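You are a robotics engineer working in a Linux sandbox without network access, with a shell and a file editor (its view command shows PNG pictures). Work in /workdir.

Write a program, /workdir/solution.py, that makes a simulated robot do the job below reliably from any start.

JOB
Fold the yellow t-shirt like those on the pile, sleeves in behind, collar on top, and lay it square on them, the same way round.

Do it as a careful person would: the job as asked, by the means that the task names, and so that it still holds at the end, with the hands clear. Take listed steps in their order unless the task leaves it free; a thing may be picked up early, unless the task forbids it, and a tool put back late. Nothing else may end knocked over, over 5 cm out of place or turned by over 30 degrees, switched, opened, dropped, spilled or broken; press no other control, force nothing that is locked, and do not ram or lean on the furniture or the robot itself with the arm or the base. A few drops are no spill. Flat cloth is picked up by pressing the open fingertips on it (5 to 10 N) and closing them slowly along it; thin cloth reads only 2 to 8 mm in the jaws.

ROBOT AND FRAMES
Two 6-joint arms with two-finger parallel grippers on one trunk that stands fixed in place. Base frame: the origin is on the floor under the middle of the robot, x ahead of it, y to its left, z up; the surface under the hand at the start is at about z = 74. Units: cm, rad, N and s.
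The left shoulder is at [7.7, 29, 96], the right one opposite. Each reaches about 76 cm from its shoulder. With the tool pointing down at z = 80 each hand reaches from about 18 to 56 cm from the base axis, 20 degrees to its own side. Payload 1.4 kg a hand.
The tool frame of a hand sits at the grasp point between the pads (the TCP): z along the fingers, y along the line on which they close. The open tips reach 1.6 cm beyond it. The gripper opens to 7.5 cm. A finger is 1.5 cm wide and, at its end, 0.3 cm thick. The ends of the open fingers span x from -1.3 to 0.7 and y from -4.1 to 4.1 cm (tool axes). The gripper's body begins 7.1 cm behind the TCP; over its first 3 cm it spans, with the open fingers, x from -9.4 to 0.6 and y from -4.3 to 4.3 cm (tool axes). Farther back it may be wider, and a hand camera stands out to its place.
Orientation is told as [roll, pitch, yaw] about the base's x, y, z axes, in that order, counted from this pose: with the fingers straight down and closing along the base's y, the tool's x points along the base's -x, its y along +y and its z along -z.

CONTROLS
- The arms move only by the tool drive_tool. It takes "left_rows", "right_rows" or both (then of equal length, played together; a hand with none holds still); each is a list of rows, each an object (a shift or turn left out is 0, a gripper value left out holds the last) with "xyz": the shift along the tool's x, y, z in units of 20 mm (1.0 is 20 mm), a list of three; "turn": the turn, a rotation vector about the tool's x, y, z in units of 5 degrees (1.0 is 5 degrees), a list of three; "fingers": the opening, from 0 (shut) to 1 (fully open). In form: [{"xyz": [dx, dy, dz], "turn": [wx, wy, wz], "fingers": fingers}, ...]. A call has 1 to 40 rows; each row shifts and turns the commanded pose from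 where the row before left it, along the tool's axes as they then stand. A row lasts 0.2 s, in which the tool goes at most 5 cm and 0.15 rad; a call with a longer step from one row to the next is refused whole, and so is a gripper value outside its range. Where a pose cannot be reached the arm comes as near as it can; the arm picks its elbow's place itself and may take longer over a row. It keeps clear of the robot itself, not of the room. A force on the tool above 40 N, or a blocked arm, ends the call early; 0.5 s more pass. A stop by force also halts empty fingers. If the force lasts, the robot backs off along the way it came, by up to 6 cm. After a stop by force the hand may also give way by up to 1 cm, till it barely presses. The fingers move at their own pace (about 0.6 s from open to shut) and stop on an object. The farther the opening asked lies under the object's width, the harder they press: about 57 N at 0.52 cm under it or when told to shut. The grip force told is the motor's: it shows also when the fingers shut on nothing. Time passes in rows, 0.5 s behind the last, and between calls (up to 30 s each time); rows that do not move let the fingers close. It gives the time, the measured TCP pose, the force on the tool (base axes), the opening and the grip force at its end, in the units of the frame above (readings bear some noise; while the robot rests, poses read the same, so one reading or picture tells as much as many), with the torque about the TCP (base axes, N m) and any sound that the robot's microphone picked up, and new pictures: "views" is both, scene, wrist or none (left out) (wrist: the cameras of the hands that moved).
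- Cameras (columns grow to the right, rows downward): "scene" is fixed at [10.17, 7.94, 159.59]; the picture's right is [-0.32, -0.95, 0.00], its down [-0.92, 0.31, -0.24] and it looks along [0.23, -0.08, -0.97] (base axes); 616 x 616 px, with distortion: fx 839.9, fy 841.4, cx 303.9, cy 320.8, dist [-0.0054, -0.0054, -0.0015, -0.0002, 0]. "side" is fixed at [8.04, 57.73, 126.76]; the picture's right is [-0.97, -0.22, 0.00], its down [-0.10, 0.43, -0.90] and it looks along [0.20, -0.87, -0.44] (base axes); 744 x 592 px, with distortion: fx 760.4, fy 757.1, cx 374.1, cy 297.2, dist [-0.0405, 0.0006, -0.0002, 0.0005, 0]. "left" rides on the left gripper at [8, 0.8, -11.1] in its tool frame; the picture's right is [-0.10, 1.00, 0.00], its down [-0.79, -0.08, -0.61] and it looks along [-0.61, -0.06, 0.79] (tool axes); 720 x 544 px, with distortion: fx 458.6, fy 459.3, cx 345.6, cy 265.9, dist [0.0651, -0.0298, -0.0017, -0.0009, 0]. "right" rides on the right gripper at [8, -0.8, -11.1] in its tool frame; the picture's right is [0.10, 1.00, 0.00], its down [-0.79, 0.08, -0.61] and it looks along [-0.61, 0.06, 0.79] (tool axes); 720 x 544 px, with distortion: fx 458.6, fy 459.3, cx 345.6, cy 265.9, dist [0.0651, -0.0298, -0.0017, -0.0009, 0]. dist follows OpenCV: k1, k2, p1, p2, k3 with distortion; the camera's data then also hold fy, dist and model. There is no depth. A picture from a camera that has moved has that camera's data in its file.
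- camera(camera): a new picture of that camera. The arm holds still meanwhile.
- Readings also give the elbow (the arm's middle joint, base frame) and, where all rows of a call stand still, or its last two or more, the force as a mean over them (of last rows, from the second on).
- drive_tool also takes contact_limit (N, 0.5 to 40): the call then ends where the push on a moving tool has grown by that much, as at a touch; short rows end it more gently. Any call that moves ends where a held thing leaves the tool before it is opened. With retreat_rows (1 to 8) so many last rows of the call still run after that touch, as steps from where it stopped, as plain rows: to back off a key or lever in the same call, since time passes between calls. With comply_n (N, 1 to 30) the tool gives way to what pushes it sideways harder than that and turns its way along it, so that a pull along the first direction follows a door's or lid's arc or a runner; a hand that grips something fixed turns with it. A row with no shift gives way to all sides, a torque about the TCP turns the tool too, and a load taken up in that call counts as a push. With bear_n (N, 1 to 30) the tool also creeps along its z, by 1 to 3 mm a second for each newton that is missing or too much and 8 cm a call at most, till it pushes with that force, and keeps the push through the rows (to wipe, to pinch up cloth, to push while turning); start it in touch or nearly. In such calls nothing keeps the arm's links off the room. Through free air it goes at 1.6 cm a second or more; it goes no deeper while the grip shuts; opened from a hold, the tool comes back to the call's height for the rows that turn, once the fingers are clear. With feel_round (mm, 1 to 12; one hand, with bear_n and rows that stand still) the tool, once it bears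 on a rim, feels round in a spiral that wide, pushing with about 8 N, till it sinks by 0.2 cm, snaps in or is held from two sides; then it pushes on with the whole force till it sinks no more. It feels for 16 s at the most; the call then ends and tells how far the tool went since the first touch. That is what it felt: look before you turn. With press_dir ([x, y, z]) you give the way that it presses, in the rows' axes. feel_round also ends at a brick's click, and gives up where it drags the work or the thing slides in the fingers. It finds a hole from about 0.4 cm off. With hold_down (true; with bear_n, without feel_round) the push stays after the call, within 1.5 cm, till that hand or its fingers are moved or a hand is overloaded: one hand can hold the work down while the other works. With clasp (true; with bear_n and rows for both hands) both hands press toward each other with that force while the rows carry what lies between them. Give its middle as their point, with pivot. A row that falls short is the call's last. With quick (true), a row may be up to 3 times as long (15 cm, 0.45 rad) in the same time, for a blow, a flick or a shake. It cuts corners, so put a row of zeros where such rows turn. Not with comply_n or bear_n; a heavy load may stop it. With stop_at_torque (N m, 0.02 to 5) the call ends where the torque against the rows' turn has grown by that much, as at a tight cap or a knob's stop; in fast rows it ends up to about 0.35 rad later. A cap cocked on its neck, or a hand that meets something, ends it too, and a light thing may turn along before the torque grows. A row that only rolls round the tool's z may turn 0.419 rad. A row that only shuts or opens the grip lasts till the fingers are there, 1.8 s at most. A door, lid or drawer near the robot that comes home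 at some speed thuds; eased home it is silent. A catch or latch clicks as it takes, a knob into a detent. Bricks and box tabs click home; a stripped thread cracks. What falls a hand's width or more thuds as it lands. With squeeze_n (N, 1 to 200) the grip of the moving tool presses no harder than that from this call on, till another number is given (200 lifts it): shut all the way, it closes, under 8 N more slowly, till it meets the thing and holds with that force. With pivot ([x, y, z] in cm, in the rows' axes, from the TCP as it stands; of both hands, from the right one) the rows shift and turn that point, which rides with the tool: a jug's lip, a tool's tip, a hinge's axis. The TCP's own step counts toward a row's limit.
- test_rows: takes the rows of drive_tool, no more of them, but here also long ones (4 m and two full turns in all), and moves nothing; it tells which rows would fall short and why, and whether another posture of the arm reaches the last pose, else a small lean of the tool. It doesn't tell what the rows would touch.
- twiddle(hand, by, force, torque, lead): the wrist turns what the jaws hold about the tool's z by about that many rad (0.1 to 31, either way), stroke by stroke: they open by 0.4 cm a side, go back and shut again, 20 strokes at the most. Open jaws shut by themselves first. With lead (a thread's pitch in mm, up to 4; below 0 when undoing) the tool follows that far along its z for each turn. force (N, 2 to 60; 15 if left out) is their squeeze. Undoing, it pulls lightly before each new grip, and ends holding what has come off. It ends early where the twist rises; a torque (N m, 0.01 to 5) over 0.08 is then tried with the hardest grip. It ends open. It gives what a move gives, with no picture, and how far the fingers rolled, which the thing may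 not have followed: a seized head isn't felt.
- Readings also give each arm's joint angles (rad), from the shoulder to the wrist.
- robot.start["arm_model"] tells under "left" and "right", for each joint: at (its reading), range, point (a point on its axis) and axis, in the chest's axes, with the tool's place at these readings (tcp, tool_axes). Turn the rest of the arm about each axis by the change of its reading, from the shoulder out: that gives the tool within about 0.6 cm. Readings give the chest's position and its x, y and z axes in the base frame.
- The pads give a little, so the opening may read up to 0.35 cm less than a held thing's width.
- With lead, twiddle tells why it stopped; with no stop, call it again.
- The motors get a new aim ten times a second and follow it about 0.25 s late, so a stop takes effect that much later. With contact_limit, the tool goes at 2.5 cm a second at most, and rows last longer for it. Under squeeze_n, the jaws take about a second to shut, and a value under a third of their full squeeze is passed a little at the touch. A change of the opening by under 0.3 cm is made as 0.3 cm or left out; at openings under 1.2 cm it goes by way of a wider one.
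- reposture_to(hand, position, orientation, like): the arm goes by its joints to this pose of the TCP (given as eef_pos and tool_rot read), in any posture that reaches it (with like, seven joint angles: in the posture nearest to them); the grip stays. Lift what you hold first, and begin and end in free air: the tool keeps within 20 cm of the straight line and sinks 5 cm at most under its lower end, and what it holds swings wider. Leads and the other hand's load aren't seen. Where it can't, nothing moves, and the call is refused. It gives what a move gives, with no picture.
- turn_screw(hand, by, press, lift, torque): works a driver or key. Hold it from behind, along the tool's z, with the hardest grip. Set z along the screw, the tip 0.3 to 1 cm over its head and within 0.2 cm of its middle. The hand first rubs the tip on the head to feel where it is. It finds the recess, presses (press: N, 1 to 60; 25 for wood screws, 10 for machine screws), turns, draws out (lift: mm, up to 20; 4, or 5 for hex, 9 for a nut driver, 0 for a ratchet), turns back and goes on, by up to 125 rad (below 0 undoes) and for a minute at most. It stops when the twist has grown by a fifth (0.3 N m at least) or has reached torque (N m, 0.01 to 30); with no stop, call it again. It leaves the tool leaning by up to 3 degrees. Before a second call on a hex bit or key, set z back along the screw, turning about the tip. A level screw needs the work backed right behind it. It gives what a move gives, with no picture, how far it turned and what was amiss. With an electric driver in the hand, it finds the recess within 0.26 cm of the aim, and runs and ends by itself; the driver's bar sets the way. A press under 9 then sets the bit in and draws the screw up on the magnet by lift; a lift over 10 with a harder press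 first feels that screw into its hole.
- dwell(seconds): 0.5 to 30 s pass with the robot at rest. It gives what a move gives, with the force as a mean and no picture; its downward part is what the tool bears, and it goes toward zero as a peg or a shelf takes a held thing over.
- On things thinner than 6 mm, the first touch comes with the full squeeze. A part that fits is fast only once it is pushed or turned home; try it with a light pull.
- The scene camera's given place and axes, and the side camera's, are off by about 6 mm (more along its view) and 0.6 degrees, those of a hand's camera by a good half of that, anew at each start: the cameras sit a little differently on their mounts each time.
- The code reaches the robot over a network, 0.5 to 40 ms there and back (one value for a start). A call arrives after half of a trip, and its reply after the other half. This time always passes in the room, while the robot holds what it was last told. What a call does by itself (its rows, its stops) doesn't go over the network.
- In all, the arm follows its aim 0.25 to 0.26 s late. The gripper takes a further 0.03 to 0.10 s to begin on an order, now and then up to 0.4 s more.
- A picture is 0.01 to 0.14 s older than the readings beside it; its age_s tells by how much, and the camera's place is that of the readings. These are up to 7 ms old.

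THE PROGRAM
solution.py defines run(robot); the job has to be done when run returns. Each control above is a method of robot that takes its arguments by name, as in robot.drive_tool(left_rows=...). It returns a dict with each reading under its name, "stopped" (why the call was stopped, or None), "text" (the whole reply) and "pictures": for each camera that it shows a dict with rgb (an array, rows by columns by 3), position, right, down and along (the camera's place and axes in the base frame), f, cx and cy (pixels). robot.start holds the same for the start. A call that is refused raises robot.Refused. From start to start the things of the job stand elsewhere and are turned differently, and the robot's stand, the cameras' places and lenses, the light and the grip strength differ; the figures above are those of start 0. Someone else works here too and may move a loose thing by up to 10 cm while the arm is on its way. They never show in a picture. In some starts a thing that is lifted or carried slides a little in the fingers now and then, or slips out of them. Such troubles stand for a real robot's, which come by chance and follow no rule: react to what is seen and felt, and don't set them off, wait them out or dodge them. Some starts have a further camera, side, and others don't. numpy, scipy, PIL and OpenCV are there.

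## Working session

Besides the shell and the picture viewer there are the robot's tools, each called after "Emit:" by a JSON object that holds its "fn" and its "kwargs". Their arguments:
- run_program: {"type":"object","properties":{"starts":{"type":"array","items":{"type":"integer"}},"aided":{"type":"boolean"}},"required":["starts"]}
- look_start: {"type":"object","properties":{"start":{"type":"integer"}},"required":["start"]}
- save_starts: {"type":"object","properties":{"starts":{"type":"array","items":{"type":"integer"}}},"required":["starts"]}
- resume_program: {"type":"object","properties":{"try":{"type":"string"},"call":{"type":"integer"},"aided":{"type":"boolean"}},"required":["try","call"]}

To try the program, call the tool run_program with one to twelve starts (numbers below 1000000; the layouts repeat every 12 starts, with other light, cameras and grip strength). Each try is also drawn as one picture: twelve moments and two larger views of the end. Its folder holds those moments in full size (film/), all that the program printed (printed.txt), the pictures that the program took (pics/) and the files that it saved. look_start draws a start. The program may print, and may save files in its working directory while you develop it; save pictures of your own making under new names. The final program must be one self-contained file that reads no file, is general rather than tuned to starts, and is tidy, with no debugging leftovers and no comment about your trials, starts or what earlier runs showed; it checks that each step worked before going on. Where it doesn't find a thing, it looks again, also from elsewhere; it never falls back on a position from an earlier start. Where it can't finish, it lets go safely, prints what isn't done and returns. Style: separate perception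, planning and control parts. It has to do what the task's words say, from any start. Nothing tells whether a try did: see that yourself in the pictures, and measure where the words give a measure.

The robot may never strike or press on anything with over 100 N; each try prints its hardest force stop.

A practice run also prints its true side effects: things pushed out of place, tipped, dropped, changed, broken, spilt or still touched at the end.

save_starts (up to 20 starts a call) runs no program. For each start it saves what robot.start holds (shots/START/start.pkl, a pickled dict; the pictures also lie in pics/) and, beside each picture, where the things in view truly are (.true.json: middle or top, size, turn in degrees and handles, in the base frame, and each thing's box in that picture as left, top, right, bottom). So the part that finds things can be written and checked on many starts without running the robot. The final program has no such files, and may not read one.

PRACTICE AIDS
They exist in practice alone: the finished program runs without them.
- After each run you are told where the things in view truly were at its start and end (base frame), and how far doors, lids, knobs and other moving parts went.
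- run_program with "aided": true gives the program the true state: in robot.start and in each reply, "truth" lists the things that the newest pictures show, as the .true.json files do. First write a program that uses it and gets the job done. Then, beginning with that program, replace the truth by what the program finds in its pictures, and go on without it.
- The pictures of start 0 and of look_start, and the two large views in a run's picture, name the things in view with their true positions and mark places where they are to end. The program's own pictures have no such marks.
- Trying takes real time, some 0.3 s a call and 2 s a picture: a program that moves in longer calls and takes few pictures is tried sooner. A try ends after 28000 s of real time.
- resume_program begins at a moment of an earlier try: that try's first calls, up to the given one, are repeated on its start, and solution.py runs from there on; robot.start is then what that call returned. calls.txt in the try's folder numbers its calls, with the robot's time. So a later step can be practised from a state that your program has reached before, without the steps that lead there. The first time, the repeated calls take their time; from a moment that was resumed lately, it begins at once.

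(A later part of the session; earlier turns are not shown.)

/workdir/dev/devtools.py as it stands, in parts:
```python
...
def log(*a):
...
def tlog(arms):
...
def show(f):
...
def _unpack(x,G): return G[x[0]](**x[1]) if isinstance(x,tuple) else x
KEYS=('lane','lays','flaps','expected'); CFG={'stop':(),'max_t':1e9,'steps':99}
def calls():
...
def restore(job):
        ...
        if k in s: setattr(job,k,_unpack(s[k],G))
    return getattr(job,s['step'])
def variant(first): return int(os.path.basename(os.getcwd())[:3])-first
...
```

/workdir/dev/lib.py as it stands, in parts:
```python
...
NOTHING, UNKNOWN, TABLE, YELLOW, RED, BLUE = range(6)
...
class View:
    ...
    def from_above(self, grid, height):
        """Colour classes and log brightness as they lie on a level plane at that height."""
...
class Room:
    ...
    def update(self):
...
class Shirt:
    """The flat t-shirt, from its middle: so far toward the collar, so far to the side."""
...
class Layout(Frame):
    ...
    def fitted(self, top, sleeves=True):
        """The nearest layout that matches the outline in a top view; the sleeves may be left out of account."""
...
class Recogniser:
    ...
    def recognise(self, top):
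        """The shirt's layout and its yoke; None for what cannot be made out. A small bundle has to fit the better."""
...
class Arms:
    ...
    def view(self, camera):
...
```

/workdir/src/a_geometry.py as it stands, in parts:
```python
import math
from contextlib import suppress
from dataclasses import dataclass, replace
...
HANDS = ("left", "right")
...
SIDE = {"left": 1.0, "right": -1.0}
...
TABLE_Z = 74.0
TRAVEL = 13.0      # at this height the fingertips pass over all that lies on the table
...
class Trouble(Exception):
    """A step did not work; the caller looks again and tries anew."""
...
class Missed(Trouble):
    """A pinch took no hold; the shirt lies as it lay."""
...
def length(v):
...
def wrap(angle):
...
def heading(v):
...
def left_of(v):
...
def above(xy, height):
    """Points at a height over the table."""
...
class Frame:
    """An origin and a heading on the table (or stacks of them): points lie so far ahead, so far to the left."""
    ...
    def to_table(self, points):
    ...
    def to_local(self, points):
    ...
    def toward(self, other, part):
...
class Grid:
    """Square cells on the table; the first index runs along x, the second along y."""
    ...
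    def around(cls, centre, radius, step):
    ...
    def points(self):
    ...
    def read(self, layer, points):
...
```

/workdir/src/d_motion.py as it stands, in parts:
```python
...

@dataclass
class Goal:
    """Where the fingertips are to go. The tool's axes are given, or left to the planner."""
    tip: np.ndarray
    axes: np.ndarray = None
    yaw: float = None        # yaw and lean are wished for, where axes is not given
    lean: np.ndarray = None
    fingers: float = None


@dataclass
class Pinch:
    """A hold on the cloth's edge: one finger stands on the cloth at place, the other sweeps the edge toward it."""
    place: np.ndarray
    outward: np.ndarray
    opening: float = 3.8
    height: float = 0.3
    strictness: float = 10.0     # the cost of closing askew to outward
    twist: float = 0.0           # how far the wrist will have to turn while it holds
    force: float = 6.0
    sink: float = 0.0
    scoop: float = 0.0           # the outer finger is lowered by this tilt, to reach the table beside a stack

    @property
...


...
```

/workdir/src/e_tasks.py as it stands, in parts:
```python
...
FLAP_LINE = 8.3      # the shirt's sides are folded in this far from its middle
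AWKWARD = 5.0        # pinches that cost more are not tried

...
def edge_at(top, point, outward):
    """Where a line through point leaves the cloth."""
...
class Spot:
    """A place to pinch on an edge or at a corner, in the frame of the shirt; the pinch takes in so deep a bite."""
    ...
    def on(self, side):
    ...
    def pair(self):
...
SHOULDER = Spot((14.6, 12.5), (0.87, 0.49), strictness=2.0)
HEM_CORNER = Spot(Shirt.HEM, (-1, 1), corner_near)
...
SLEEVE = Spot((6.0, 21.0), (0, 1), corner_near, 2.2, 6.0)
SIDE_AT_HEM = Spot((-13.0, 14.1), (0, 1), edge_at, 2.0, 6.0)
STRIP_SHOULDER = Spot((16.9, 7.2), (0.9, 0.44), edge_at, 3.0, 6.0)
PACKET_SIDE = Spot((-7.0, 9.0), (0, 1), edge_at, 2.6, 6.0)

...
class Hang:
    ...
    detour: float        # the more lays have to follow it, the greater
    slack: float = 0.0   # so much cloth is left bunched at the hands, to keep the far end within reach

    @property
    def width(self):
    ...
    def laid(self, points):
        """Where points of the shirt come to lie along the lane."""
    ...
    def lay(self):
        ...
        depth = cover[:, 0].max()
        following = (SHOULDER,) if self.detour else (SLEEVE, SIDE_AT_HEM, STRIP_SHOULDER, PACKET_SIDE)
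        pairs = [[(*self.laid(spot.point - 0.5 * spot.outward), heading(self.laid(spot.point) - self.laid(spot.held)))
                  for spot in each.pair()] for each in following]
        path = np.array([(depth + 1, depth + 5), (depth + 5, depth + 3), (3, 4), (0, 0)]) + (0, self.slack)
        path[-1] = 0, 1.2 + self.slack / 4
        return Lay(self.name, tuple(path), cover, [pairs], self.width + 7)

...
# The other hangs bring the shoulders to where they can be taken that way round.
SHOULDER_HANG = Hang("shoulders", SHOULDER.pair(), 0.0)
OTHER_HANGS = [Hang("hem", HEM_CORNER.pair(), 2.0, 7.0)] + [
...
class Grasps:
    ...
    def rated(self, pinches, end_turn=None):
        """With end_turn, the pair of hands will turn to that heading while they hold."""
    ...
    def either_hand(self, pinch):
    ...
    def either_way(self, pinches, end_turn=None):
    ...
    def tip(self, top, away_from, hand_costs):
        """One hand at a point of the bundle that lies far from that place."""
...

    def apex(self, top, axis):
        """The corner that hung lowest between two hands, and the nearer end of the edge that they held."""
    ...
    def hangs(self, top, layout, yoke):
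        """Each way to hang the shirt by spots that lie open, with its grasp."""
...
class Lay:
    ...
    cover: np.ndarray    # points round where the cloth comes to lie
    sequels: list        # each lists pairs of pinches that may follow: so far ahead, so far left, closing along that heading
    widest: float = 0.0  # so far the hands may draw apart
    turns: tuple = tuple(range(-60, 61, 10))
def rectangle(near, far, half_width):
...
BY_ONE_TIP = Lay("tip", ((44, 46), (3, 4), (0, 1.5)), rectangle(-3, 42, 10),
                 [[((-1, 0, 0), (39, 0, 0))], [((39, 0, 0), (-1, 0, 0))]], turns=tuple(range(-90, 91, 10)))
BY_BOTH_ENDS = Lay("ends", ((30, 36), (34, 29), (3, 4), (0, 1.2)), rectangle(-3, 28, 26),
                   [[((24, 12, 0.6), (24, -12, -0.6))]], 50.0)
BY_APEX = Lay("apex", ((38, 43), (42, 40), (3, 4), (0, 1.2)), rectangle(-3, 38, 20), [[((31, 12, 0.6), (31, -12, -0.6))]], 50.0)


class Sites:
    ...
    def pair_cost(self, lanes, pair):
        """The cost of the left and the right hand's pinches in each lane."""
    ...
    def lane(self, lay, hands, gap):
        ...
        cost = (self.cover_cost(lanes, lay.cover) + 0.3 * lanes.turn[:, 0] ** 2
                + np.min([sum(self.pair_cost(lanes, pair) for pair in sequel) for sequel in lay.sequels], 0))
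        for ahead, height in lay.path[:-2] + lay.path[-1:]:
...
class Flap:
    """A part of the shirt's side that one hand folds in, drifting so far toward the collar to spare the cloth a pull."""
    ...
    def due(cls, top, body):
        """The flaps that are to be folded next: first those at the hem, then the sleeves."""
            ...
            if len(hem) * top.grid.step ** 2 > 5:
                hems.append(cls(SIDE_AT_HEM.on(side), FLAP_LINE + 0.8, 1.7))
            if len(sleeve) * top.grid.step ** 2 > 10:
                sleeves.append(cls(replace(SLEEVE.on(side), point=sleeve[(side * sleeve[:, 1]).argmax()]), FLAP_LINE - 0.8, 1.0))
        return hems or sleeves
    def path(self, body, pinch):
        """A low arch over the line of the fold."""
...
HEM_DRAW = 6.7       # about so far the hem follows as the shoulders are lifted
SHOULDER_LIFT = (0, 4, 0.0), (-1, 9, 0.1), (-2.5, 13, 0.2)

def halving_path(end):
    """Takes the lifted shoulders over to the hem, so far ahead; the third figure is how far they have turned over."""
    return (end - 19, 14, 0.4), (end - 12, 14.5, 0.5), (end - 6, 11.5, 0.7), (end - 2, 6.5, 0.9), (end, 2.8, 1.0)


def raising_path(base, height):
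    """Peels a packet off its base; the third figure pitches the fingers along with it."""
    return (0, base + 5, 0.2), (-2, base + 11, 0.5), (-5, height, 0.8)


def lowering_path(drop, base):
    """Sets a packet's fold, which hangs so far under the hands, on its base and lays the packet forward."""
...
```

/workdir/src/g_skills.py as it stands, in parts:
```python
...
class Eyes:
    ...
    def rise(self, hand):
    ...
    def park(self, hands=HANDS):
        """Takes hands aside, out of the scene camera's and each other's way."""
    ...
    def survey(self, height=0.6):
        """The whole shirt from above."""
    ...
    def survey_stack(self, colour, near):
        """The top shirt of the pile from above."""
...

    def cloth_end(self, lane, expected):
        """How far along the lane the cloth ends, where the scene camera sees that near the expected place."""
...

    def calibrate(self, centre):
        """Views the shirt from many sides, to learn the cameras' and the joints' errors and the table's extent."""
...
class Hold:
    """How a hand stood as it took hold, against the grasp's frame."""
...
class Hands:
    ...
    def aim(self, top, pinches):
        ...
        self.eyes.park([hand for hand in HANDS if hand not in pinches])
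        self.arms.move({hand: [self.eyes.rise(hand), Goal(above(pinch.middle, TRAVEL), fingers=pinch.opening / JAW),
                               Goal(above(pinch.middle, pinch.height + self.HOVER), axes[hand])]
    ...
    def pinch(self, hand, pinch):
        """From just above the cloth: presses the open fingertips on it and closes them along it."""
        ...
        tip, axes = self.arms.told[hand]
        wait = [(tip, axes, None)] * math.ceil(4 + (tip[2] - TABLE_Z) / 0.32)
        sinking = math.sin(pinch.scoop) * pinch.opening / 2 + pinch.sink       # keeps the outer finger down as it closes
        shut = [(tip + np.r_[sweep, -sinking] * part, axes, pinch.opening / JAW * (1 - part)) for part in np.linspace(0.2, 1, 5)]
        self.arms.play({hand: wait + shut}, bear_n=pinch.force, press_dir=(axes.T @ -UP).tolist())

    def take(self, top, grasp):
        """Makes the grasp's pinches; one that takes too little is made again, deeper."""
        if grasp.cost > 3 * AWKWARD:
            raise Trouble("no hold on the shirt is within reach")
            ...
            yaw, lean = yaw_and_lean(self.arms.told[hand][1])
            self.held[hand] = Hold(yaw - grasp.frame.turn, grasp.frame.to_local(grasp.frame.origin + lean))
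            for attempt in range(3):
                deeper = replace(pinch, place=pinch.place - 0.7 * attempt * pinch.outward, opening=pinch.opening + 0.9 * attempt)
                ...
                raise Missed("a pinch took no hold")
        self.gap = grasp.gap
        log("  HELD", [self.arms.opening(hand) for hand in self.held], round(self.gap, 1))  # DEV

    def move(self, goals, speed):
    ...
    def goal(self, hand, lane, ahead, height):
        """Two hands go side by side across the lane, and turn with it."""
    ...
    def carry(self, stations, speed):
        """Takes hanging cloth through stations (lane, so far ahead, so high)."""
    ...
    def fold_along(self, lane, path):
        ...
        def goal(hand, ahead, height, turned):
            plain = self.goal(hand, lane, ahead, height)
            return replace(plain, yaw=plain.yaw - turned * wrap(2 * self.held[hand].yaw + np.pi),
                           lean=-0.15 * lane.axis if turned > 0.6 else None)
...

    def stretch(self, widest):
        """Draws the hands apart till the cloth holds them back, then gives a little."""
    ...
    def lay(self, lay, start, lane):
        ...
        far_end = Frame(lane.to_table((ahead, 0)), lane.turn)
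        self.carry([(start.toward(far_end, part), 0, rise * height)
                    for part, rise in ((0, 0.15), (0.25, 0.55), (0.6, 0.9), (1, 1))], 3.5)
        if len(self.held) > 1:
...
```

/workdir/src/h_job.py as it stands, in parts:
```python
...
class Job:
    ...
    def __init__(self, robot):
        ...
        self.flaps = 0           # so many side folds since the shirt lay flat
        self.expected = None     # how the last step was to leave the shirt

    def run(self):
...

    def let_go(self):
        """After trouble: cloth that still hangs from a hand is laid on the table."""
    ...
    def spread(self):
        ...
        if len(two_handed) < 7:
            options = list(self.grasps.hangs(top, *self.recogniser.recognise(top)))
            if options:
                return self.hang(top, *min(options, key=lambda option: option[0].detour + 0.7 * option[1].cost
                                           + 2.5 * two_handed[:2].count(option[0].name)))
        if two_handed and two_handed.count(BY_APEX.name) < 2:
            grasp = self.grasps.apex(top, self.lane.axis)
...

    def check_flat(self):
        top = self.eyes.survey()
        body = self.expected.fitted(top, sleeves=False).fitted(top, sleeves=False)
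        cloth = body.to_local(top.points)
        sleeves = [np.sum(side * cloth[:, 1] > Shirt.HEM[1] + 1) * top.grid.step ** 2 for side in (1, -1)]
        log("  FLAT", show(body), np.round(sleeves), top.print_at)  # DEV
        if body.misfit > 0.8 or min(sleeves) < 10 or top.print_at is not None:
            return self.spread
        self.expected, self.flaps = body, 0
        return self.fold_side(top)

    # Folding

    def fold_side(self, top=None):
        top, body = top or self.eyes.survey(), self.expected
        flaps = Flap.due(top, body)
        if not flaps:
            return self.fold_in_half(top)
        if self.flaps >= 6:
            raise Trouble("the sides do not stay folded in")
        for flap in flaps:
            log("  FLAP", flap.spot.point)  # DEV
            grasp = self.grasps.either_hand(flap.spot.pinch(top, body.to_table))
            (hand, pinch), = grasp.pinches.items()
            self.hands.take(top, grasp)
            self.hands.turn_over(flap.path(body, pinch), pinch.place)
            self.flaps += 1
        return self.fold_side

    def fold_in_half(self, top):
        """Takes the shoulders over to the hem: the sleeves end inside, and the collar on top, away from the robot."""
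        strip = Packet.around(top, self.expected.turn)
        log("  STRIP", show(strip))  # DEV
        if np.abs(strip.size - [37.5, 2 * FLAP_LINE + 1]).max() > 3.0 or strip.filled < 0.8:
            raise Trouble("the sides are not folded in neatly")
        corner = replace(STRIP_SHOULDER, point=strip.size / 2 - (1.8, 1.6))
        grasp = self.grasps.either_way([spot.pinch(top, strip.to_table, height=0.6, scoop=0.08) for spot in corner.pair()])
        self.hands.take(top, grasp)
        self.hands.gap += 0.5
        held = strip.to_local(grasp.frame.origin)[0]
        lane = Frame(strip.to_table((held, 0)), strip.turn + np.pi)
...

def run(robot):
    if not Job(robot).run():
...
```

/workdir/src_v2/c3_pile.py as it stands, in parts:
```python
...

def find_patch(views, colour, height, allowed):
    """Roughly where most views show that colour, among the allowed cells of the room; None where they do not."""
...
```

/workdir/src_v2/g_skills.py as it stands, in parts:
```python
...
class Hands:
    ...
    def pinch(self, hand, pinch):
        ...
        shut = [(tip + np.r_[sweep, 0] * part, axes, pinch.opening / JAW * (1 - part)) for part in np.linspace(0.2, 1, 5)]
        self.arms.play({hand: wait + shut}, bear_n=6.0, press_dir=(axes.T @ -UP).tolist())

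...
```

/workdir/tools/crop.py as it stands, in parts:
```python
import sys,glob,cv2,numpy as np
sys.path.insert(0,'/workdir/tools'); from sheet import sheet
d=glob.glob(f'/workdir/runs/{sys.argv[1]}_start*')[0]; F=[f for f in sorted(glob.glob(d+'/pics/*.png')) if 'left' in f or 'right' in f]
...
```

View /workdir/v/a.jpg

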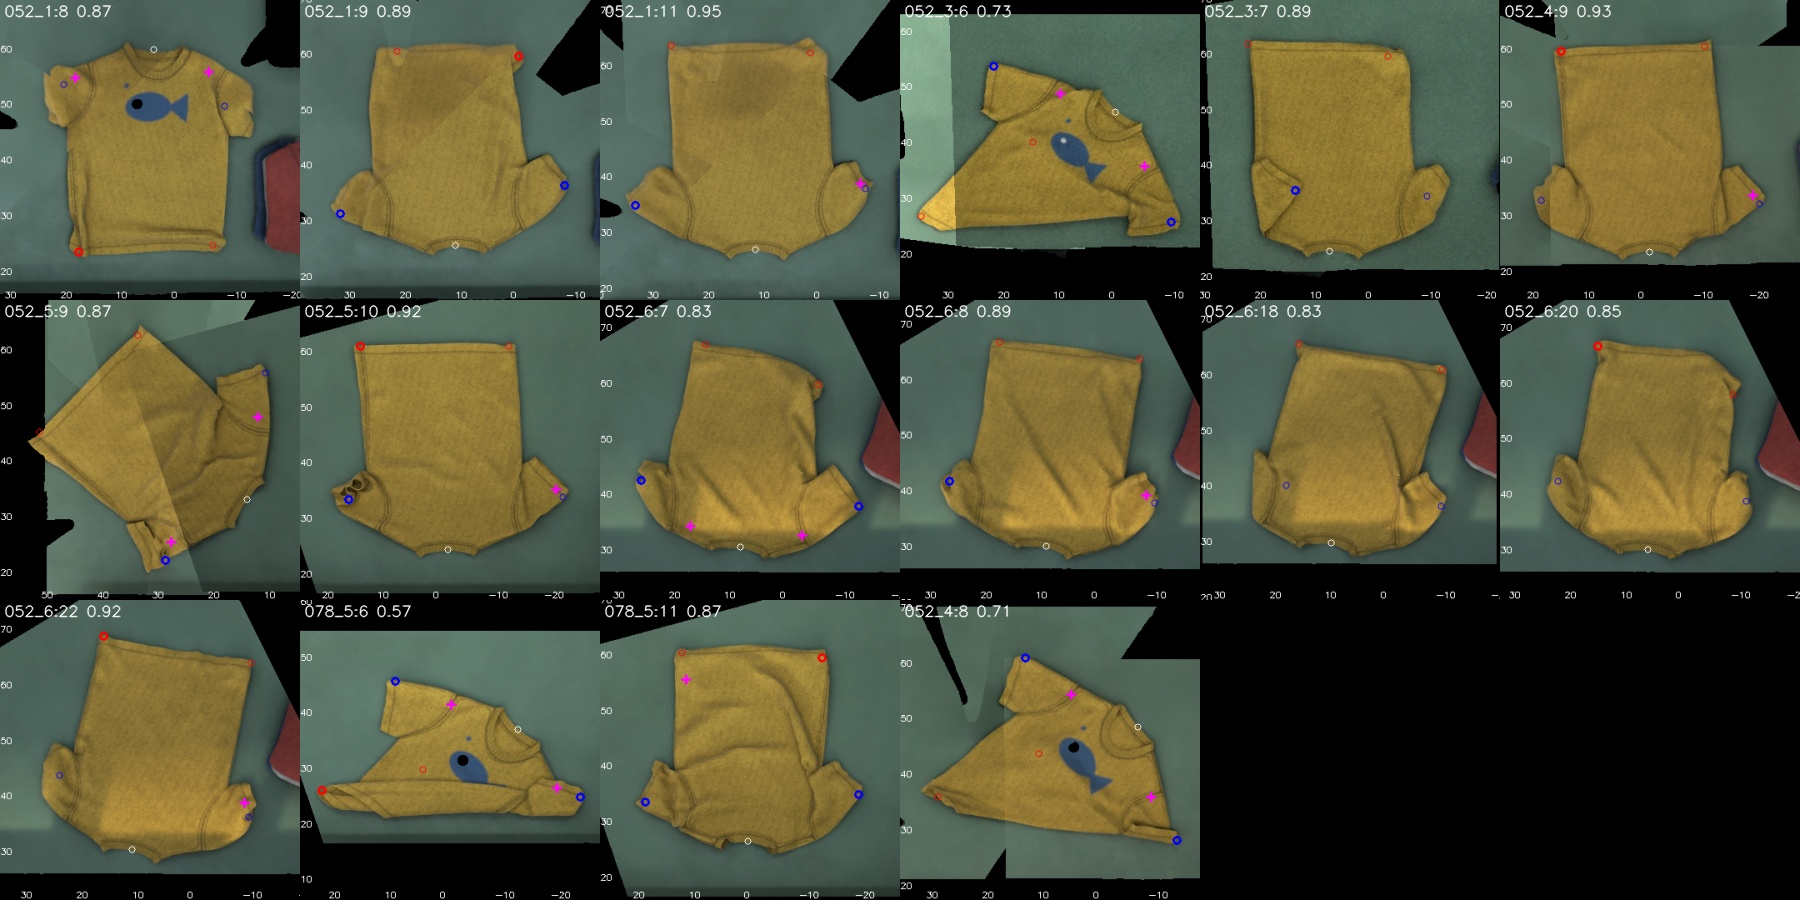

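```bash
cd /workdir; cat > /tmp/e2.py <<'EOF'
import sys; sys.path.insert(0,'/workdir/tools')
from sub import sub
sub('src/d_motion.py',("""    force: float = 6.0
    sink: float = 0.0
""","""    floor: float = 0.0           # the height of what the cloth lies on
"""))
sub('src/c3_pile.py',("""def find_patch(""","""@dataclass
class Hem(Frame):
    \"\"\"The end of the strip that is left when the sides are folded in: its middle, headed outward, and its width.\"\"\"
    width: float

    def seen_in(self, view):
        \"\"\"Corrects this guess by those of the edges that the view shows against bare table.\"\"\"
        grid = Grid.around(self.origin, 18, 0.15)
        classes = view.from_above(grid, 0.6)[0]

        def edge(frame, starts, toward, guess):
            steps = guess + np.arange(-6, 7, 0.15)
            lines = grid.read(classes, frame.to_table(np.array(starts)[:, None] + np.outer(steps, toward)))
            ends = (lines[:, :-5] == YELLOW) & (lines[:, 1:-4] != YELLOW) & (lines[:, 5:] == TABLE)
            found = [steps[1:-4][end][-1] for end in ends if end.any()]
            return np.median(found) if len(found) > 1 else guess

        end = edge(self, [(0, aside) for aside in range(-5, 6)], (1, 0), 0.0)
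        left, right = (edge(self, [(end - back, 0) for back in range(3, 8)], (0, side), self.width / 2) for side in (1, -1))
        return Hem(self.to_table((end, (left - right) / 2)), self.turn, left + right)


def find_patch("""))
s=open('src/g_skills.py').read()
a=s.index("    def cloth_end("); b=s.index("    def calibrate(self")
s=s[:a]+'''    def sees_cloth(self, hand, place):
        \"\"\"Whether the hand's camera shows more of the shirt than of the table at that place.\"\"\"
        classes = self.arms.view(hand).from_above(Grid.around(place, 0.6, 0.15), 0.4)[0]
        log("  peek", hand, np.sum(classes == YELLOW), np.sum(classes == TABLE))  # DEV
        return np.sum(classes == YELLOW) > np.sum(classes == TABLE)

'''.replace('\\"','"')+s[b:]
open('src/g_skills.py','w').write(s)
sub('src/g_skills.py',
("""    yaw: float
    lean: np.ndarray
""","""    ahead: float
    yaw: float
    lean: np.ndarray
"""),
("""    def take(self, top, grasp):
        \"\"\"Makes the grasp's pinches; one that takes too little is made again, deeper.\"\"\"
""","""    def take(self, top, grasp, frame=None):
        \"\"\"Makes the grasp's pinches; one that takes too little is made again, deeper.

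        From then on the hands move with the frame, which is the grasp's own if none is given.\"\"\"
        frame = frame or grasp.frame
"""),
("""            self.held[hand] = Hold(yaw - grasp.frame.turn, grasp.frame.to_local(grasp.frame.origin + lean))
""","""            self.held[hand] = Hold(frame.to_local(grasp.pinches[hand].place)[0], yaw - frame.turn,
                                   frame.to_local(frame.origin + lean))
"""),
("""        self.gap = grasp.gap
""","""        self.gap = np.ptp([frame.to_local(pinch.place)[1] for pinch in grasp.pinches.values()])
"""),
("""        self.arms.move({hand: [self.eyes.rise(hand), Goal(above(pinch.middle, TRAVEL), fingers""","""        self.arms.move({hand: [self.eyes.rise(hand), Goal(above(pinch.middle, pinch.floor + TRAVEL), fingers"""),
("(tip[2] - TABLE_Z) / 0.32","(tip[2] - TABLE_Z - pinch.floor) / 0.32"),
(" / 2 + pinch.sink       #"," / 2 + 0.1       #"),
("bear_n=pinch.force","bear_n=6.0"),
("""            plain = self.goal(hand, lane, ahead, height)
""","""            plain = self.goal(hand, lane, ahead + self.held[hand].ahead * (1 - 2 * turned), height)
"""),
("""    def stretch(self, widest):""","""    def left_behind(self, lane):
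        \"\"\"Lifts the sides of a packet a little. Returns the hands under which a layer stays on the table.\"\"\"
        places, missed = {hand: self.arms.tip(hand)[:2] for hand in HANDS}, []
        for hand in HANDS:
            inward = -SIDE[hand] * left_of(lane.axis)
            self.bear([(Frame(lane.origin + 2 * inward, lane.turn), 0, 5, 0.0)], 2.0)
            if self.eyes.sees_cloth(hand, places[hand] + 2.9 * lane.axis + 0.3 * inward):
                missed.append(hand)
        return missed

    def stretch(self, widest):"""),
("""        self.carry([(start.toward(far_end, part), 0, rise * height)
""","""        lifted = min(self.arms.told[hand][0][2] for hand in self.held) - TABLE_Z
        self.carry([(start.toward(far_end, part), 0, max(rise * height, lifted * (1 - part ** 2)))
"""))
sub('src/e_tasks.py',
("""    slack: float = 0.0   # so much cloth is left bunched at the hands, to keep the far end within reach
""","""    slack: float = 0.0   # so much cloth is left bunched at the hands, to keep the far end within reach
    drag: float = 1.0    # so far the cloth is drawn over the table, which smooths it
"""),
("[(depth + 1, depth + 5), (depth + 5, depth + 3), (3, 4), (0, 0)]","[(depth + self.drag, depth + 5), (depth + self.drag + 4, depth + 3), (3, 4), (0, 0)]"),
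("SHOULDER.pair(), 0.0)","SHOULDER.pair(), 0.0, drag=3.5)"),
("""        following = (SHOULDER,) if self.detour else (SLEEVE, SIDE_AT_HEM, STRIP_SHOULDER, PACKET_SIDE)
        pairs = [[(*self.laid(spot.point - 0.5 * spot.outward), heading(self.laid(spot.point) - self.laid(spot.held)))
                  for spot in each.pair()] for each in following]
""","""        following = [(0, [SHOULDER]), (4, [HEM_CORNER])] if self.detour else [(0, [SLEEVE, SIDE_AT_HEM, STRIP_SHOULDER, PACKET_SIDE])]
        sequels = [(cost, [[(*self.laid(spot.point - 0.5 * spot.outward), heading(self.laid(spot.point) - self.laid(spot.held)))
                            for spot in each.pair()] for each in spots]) for cost, spots in following]
"""),
("cover, [pairs], self.width","cover, sequels, self.width"),
("""    sequels: list        # each lists pairs of pinches that may follow: so far ahead, so far left, closing along that heading
""","""    sequels: list        # what may follow: a cost, and pairs of pinches (so far ahead, so far left, closing along that heading)
"""),
("[[((-1, 0, 0), (39, 0, 0))], [((39, 0, 0), (-1, 0, 0))]]","[(0, [((-1, 0, 0), (39, 0, 0))]), (0, [((39, 0, 0), (-1, 0, 0))])]"),
("[[((24, 12, 0.6), (24, -12, -0.6))]]","[(0, [((24, 12, 0.6), (24, -12, -0.6))])]"),
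("""rectangle(-3, 38, 20), [[((31, 12, 0.6), (31, -12, -0.6))]]""","""rectangle(-3, 38, 20),
              [(0, [((31, 12, 0.6), (31, -12, -0.6))])]"""),
("np.min([sum(self.pair_cost(lanes, pair) for pair in sequel) for sequel in lay.sequels], 0)","np.min([extra + sum(self.pair_cost(lanes, pair) for pair in pairs) for extra, pairs in lay.sequels], 0)"),
("FLAP_LINE + 0.8, 1.7","FLAP_LINE + 1.2, 1.7"),("FLAP_LINE - 0.8, 1.0","FLAP_LINE - 1.0, 1.0"),
("""    def apex(self, top, axis):""","""    def packet_sides(self, top, packet, hem, deeper, end_turn):
        \"\"\"Both sides of the packet, a little behind the collar. Where the upper half overhangs, the bite is the deeper.\"\"\"
        spots = dict(zip(HANDS, replace(PACKET_SIDE, point=packet.size / 2 - (5.5, 0)).pair()))
        edges = {hand: edge_at(top, packet.to_table(spot.point), SIDE[hand] * left_of(packet.axis)) for hand, spot in spots.items()}
        overhang = np.array([SIDE[hand] * hem.to_local(edges[hand])[1] - hem.width / 2 for hand in HANDS])
        extra = 1.2 * np.clip(overhang, 0, 2) + [deeper[hand] for hand in HANDS]
        room = length(edges["left"] - edges["right"]) - 2 * PACKET_SIDE.bite - NARROWEST_GAP
        extra = np.minimum(extra * min(1.0, room / (extra.sum() + 1e-6)), 2.6)
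        log("  overhang", overhang, "extra", extra)  # DEV
        return self.rated({hand: replace(spots[hand], bite=PACKET_SIDE.bite + more).pinch(top, packet.to_table, height=1.0, scoop=0.25)
                           for hand, more in zip(HANDS, extra)}, end_turn)

    def apex(self, top, axis):"""),
("PACKET_SIDE = Spot((-7.0, 9.0), (0, 1), edge_at, 2.6, 6.0)","PACKET_SIDE = Spot((-7.0, 9.0), (0, 1), edge_at, 3.1, 6.0)"),
("""AWKWARD = 5.0 ""","""NARROWEST_GAP = 9.6  # between two hands that pinch side by side
AWKWARD = 5.0 """),
("""def halving_path(end):
    \"\"\"Takes the lifted shoulders over to the hem, so far ahead; the third figure is how far they have turned over.\"\"\"
""","""def halving_path(end):
    \"\"\"Takes the lifted shoulders over, to end so far ahead; the third figure is how far they have turned over.\"\"\"
"""),
("""def raising_path(base, height):
    \"\"\"Peels a packet off its base; the third figure pitches the fingers along with it.\"\"\"
    return (0, base + 5, 0.2), (-2, base + 11, 0.5), (-5, height, 0.8)
""","""def raising_path(height):
    \"\"\"Peels a packet off the table; the third figure pitches the fingers along with it.\"\"\"
    return (0, 6, 0.2), (-2, 11, 0.5), (-5, height, 0.8)
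"""))

s=open('src/h_job.py').read()
a=s.index("    def check_flat(self):"); b=s.index("def run(robot):")
s=s[:a]+'''    def check_flat(self):
        top = self.eyes.survey()
        body = self.expected.fitted(top, sleeves=False).fitted(top, sleeves=False)
        cloth = body.to_local(top.points)
        sleeves = [np.sum(side * cloth[:, 1] > Shirt.HEM[1] + 1) * top.grid.step ** 2 for side in (1, -1)]
        log("  FLAT", show(body), np.round(sleeves), top.print_at)  # DEV
        if min(sleeves) < 10 or top.print_at is not None or not self.passes("flat", body.misfit / 0.5):
            return self.spread
        self.expected, self.flaps = body, 0
        return self.fold_sides(top)

    # Folding

    def fold_sides(self, top=None):
        top, body = top or self.eyes.survey(), self.expected
        flaps = Flap.due(top, body)
        if not flaps:
            return self.fold_in_half(top)
        if self.flaps >= 6:
            raise Trouble("the sides do not stay folded in")
        for flap in flaps:
            log("  FLAP", flap.spot.point)  # DEV
            grasp = self.grasps.either_hand(flap.spot.pinch(top, body.to_table))
            (hand, pinch), = grasp.pinches.items()
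            self.hands.take(top, grasp)
            self.hands.turn_over(flap.path(body, pinch), pinch.place)
            self.flaps += 1
        return self.fold_sides

    def fold_in_half(self, top):
        """Takes the shoulders over to the hem: the sleeves end inside, and the collar on top, away from the robot."""
        strip = Packet.around(top, self.expected.turn)
        log("  STRIP", show(strip))  # DEV
        if not self.passes("strip", *np.abs(strip.size - (37.5, 17.8)) / 2.5, (1 - strip.filled) / 0.16):
            raise Trouble("the sides are not folded in neatly")
        corner = replace(STRIP_SHOULDER, point=strip.size / 2 - (1.8, 1.6))
        grasp = self.grasps.either_way([spot.pinch(top, strip.to_table, height=0.6, scoop=0.08) for spot in corner.pair()])
        lane = Frame(grasp.frame.origin, strip.turn + np.pi)
        held = strip.to_local(lane.origin)
        self.hands.take(top, grasp, lane)
        self.hands.gap += 0.3
        self.hands.fold_along(lane, SHOULDER_LIFT)
        guess = Hem(strip.to_table((HEM_DRAW - strip.size[0] / 2, 0)), lane.turn, strip.size[1])
        self.hem = guess.seen_in(self.arms.view("scene"))
        log("  HALVE", show(lane), "held", held, "hem", guess.to_local(self.hem.origin), round(self.hem.width, 1))  # DEV
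        self.hands.fold_along(Frame(self.hem.to_table((0, -held[1])), lane.turn), halving_path(held[0] - strip.size[0] / 2 + 0.7))
        self.hands.release(away_from=lane.to_table((-50, 0)))
        self.deeper = dict.fromkeys(HANDS, 0.0)
        return self.lay_on_pile

    # Laying the folded shirt on the pile

    def lay_on_pile(self):
        """Takes the packet by its sides, and lays it on the pile from its fold on."""
        self.find_pile(self.room.pile.origin)
        top = self.eyes.survey(1.5)
        packet, pile = Packet.around(top, self.hem.turn), self.room.pile
        log("  PACKET", show(packet), top.print_at is not None and packet.to_local(top.print_at))  # DEV
        if top.print_at is None or not self.passes("packet", *np.abs(packet.size - pile.size - 0.8) / 3.0, (1 - packet.filled) / 0.18):
            raise Trouble("the shirt is not folded neatly")
        grasp = self.grasps.packet_sides(top, packet, self.hem, self.deeper, pile.turn)
        self.hands.take(top, grasp)
        missed = self.hands.left_behind(grasp.frame)
        tlog(self.arms)  # DEV
        if missed:
            self.deeper.update({hand: self.deeper[hand] + 1.2 for hand in missed})
            self.hands.bear([(grasp.frame, 0, 1.5, 0.0)], 2.0)
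            self.hands.release(away_from=grasp.frame.origin, sweep=2.0)
            raise Missed("a pinch left the lower half of the packet behind")
        held = packet.to_local(grasp.frame.origin)
        drop, level = held[0] + packet.size[0] / 2 + 0.5, pile.height + 1.0
        lane = Frame(pile.to_table(held - [drop - 0.5, 0]), pile.turn)
        raising = raising_path(level + drop + 3)
        ahead, height, pitch = raising[-1]
        raised = Frame(grasp.frame.to_table((ahead, 0)), grasp.frame.turn)
        self.hands.bear([(grasp.frame, *point) for point in raising]
                        + [(raised.toward(lane, part), 0, height, pitch) for part in (0.33, 0.67, 1)], 2.5)
        self.hands.bear([(lane, *point) for point in lowering_path(drop, level)], 2.0)
        self.hands.release(away_from=lane.to_table((drop, 0)), sweep=2.0)
        return self.inspect

    def inspect(self):
        """Ends the job where the shirt lies neatly on the pile; else it is taken off again."""
        pile = self.room.pile
        top = self.eyes.survey_stack(YELLOW, pile.origin)
        packet = Packet.around(top, pile.turn)
        edges = np.abs(np.abs(pile.to_local(packet.corners())) - pile.size / 2)
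        log("  FINAL", show(packet), pile.to_local(packet.origin), np.degrees(wrap(packet.turn - pile.turn)).round(1), "edges", edges.max().round(1), top.print_at is not None and packet.to_local(top.print_at))  # DEV
        if CFG.get('again'): return self.take_off_pile(top)  # DEV
        if top.print_at is None or not self.passes("final", edges.max() / 2.5, (1 - packet.filled) / 0.15, packet.stray / 1.5):
            return self.take_off_pile(top)
        self.eyes.park()
        return None

    def take_off_pile(self, top):
        pile = self.room.pile
        place = top.points[length(top.points - (top.centre + pile.origin) / 2).argmin()]
        grasp = self.grasps.either_hand(Pinch(place, left_of(pile.axis), 4.5, pile.height + 3.0, 0.0, floor=pile.height))
        self.hands.take(top, grasp)
        self.hands.carry([(grasp.frame, 0, pile.height + 28)], 2.5)
        self.lays = []
        self.lay_by_one_tip(place)
        return self.spread


'''+s[b:]
open('src/h_job.py','w').write(s)
sub('src/h_job.py',
("""        self.expected = None     # how the last step was to leave the shirt
""","""        self.expected = None     # how the shirt is to lie when it is flat
        self.hem = None          # where it lay as the shoulders were folded over it
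        self.deeper = {}         # so much is added to each hand's bite of the packet, after it took too little
        self.refusals = Counter()
"""),
("""    def let_go(self):""","""    def passes(self, check, *faults):
        \"\"\"Faults are 1 at their limits. Each refusal makes that check a little milder, so the job comes to an end.\"\"\"
        passed = max(faults) < 1 + 0.1 * self.refusals[check]
        self.refusals[check] += not passed
        return passed

    def let_go(self):"""),
("""            options = list(self.grasps.hangs(top, *self.recogniser.recognise(top)))
            if options:
                return self.hang(top, *min(options, key=lambda option: option[0].detour + 0.7 * option[1].cost
                                           + 2.5 * two_handed[:2].count(option[0].name)))
""","""            options = {hang.detour + 0.7 * grasp.cost + 2.5 * two_handed[:2].count(hang.name)
                       + (0.2 * self.sites.lane(hang.lay(), HANDS, hang.width)[1] if hang.detour else 0): (hang, grasp)
                       for hang, grasp in self.grasps.hangs(top, *self.recogniser.recognise(top))}
            if options:
                return self.hang(top, *options[min(options)])
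"""))
sub('src/a_geometry.py',("from contextlib import","from collections import Counter\nfrom contextlib import"))
sub('dev/devtools.py',("KEYS=('lane','lays','flaps','expected')","KEYS=('lane','lays','flaps','expected','hem','deeper','refusals')"),("return getattr(job,s['step'])","return getattr(job,{'fold_side':'fold_sides'}.get(s['step'],s['step']))"))
EOF
python3 /tmp/e2.py; python3 tools/build.py dev "CFG['max_t']=640; CFG['again']=1; CFG['stop']=('spread',)"
```

```text
(no output)
```

Emit:
{"fn": "resume_program", "kwargs": {"try": "069_start5", "call": 298, "aided": true}}

```text
start 5: the program ran to its end; ended at 588 s after 92 calls; force stops 0; side effects: none; picture: runs/079_start5/film.png
truly, at the start (base frame, cm): yellow t-shirt middle [38.1, -11.4, 76.2], its own corners (two of the hem, then the upper outer ends) [[31.6, -14.7, 75.7], [32.6, -11.6, 74.1], [37.8, -14.3, 74.1], [35.1, -0.2, 74.1]], the middle of its top edge [41.9, -10.6, 74.4], 24% lying open; folded red t-shirt middle [29.7, -39.1, 79.1], turned -88.0 degrees; folded white t-shirt middle [29.7, -39.6, 77.0], turned -87.0 degrees; folded blue t-shirt middle [30.2, -39.1, 75.0], turned -90.0 degrees
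truly, at the end (base frame, cm): yellow t-shirt middle [36.3, 11.6, 75.8], its own corners (two of the hem, then the upper outer ends) [[37.0, -4.2, 74.2], [42.6, -4.1, 74.9], [40.6, 14.1, 74.6], [41.8, 9.2, 74.1]], the middle of its top edge [27.7, 23.2, 75.0], 33% lying open
```

```bash
cd /workdir; grep -v '^t=' runs/079_start5/log.txt | cut -c1-200; W=450 S=42 python3 tools/tops.py 079
```

```text
resumed /workdir/runs/070_start5/state0298.pkl 0.0
STEP fold_sides t 445.2 call 298
  T [[60.1, 5.6, 74.6], [57.7, -2.8, 75.1], [32.4, 0.5, 74.7], [33.7, -4.1, 75.1]] [24.6, -1.3, 74.2] 0.52 77.2
  SURVEY 1 area 644 t 450.1 cpu 2 real 8
  STRIP (43.0,-0.5,185) size [38.  17.8] h0.6 fill 0.95 stray 0.9
  pinch {'left': (array([27.6,  4.3]), -2.0, array([-12., -41.])), 'right': (array([28.6, -8. ]), 1.0, array([-9., 23.]))} 1.13
  close left [-0.1  0. ] 0.43
  close right [-0.1  0.1] 0.6
  weak left 0.0
  HELD [0.32, 0.34] 12.3
  HALVE (28.1,-1.8,5) held [14.9  0. ] hem [ 0.9 -0.5] 17.0
STEP lay_on_pile t 488.1 call 322
  violation 3.88
  violation 4.87
  violation 9.1
  skipped a view
  violation 1.8
  violation 3.34
  violation 8.55
  skipped a view
  T [[54.8, 4.3, 74.6], [52.0, -4.2, 74.8], [48.1, -1.0, 75.1], [47.3, 4.0, 75.2]] [55.3, 0.7, 74.8] 0.28 78.7
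  SURVEY 2 area 324 t 502.5 cpu 9 real 110
  PILE (29.5,-39.7,2) size [19.2 17.9] h4.5 fill 0.94 stray 0.3
  T [[54.8, 4.3, 74.6], [52.0, -4.2, 74.8], [48.1, -1.0, 75.1], [47.3, 4.0, 75.2]] [55.3, 0.7, 74.8] 0.28 78.7
  SURVEY 3 area 334 t 505.9 cpu 9 real 113
  PACKET (46.7,-0.6,4) size [18.5 19.2] h1.5 fill 0.94 stray 0.3 [-1.7  0.3]
  overhang [1.2 0.7] extra [1.4 0.9]
  pinch {'left': (array([50.1,  4.8]), 0.0, array([  1., -14.])), 'right': (array([50.9, -5.6]), -1.0, array([ 5., 15.]))} 0.08
  close left [-0.3  0.6] 0.4
  close right [-0.6 -0.6] 0.34
  HELD [0.62, 0.64] 10.4
  peek left 0 64
  peek right 0 64
  T [[53.9, 7.0, 76.5], [51.0, -2.4, 76.7], [47.1, 0.3, 75.1], [46.8, 5.3, 77.5]] [54.6, 2.2, 76.1] 0.24 81.7
  violation 0.17
STEP inspect t 543.0 call 361
  violation 2.94
  violation 4.26
  violation 7.91
  skipped a view
  violation 1.62
  violation 2.51
  T [[38.6, -33.1, 80.9], [35.0, -43.5, 80.9], [30.8, -40.4, 81.2], [29.3, -34.6, 82.0]] [38.9, -37.9, 80.8] 0.27 85.1
  SURVEY 4 area 314 t 560.8 cpu 16 real 247
  FINAL (29.2,-39.2,2) size [17.4 19.7] h9.5 fill 0.92 stray 0.3 [-0.2  0.5] 0.0 edges 1.4 [-1.8  0.4]
  pinch {'right': (array([ 29.3, -39.4]), -20.0, array([0., 0.]))} 0.0
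  close right [-0.1  0.1] 0.5
  HELD [0.29] 0.0
  LAY tip (30.0,19.5,300)
STEP spread t 588.1 call 390
END cpu 18 real 312
```

View /workdir/v/a.jpg

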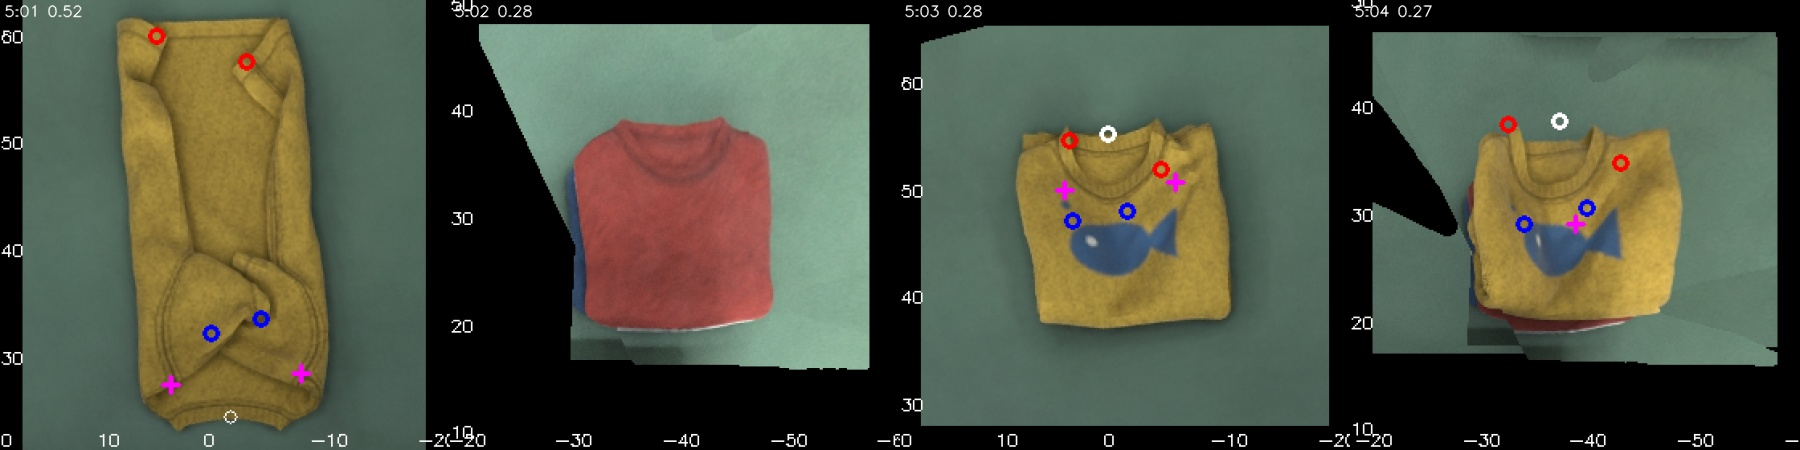

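```bash
cd /workdir && ls && wc -l src/*.py && ls runs | tail -5
```

```text
dev
exp
pics
runs
shots
solution.py
src
src_old
src_v2
start0
tools
v
   270 src/a_geometry.py
   182 src/b_cameras.py
   133 src/c1_scene.py
   176 src/c2_shirt.py
    91 src/c3_pile.py
   229 src/d_motion.py
   340 src/e_tasks.py
   121 src/f_control.py
   295 src/g_skills.py
   241 src/h_job.py
  2078 total
075_start5
076_start5
077_start5
078_start5
079_start5
```

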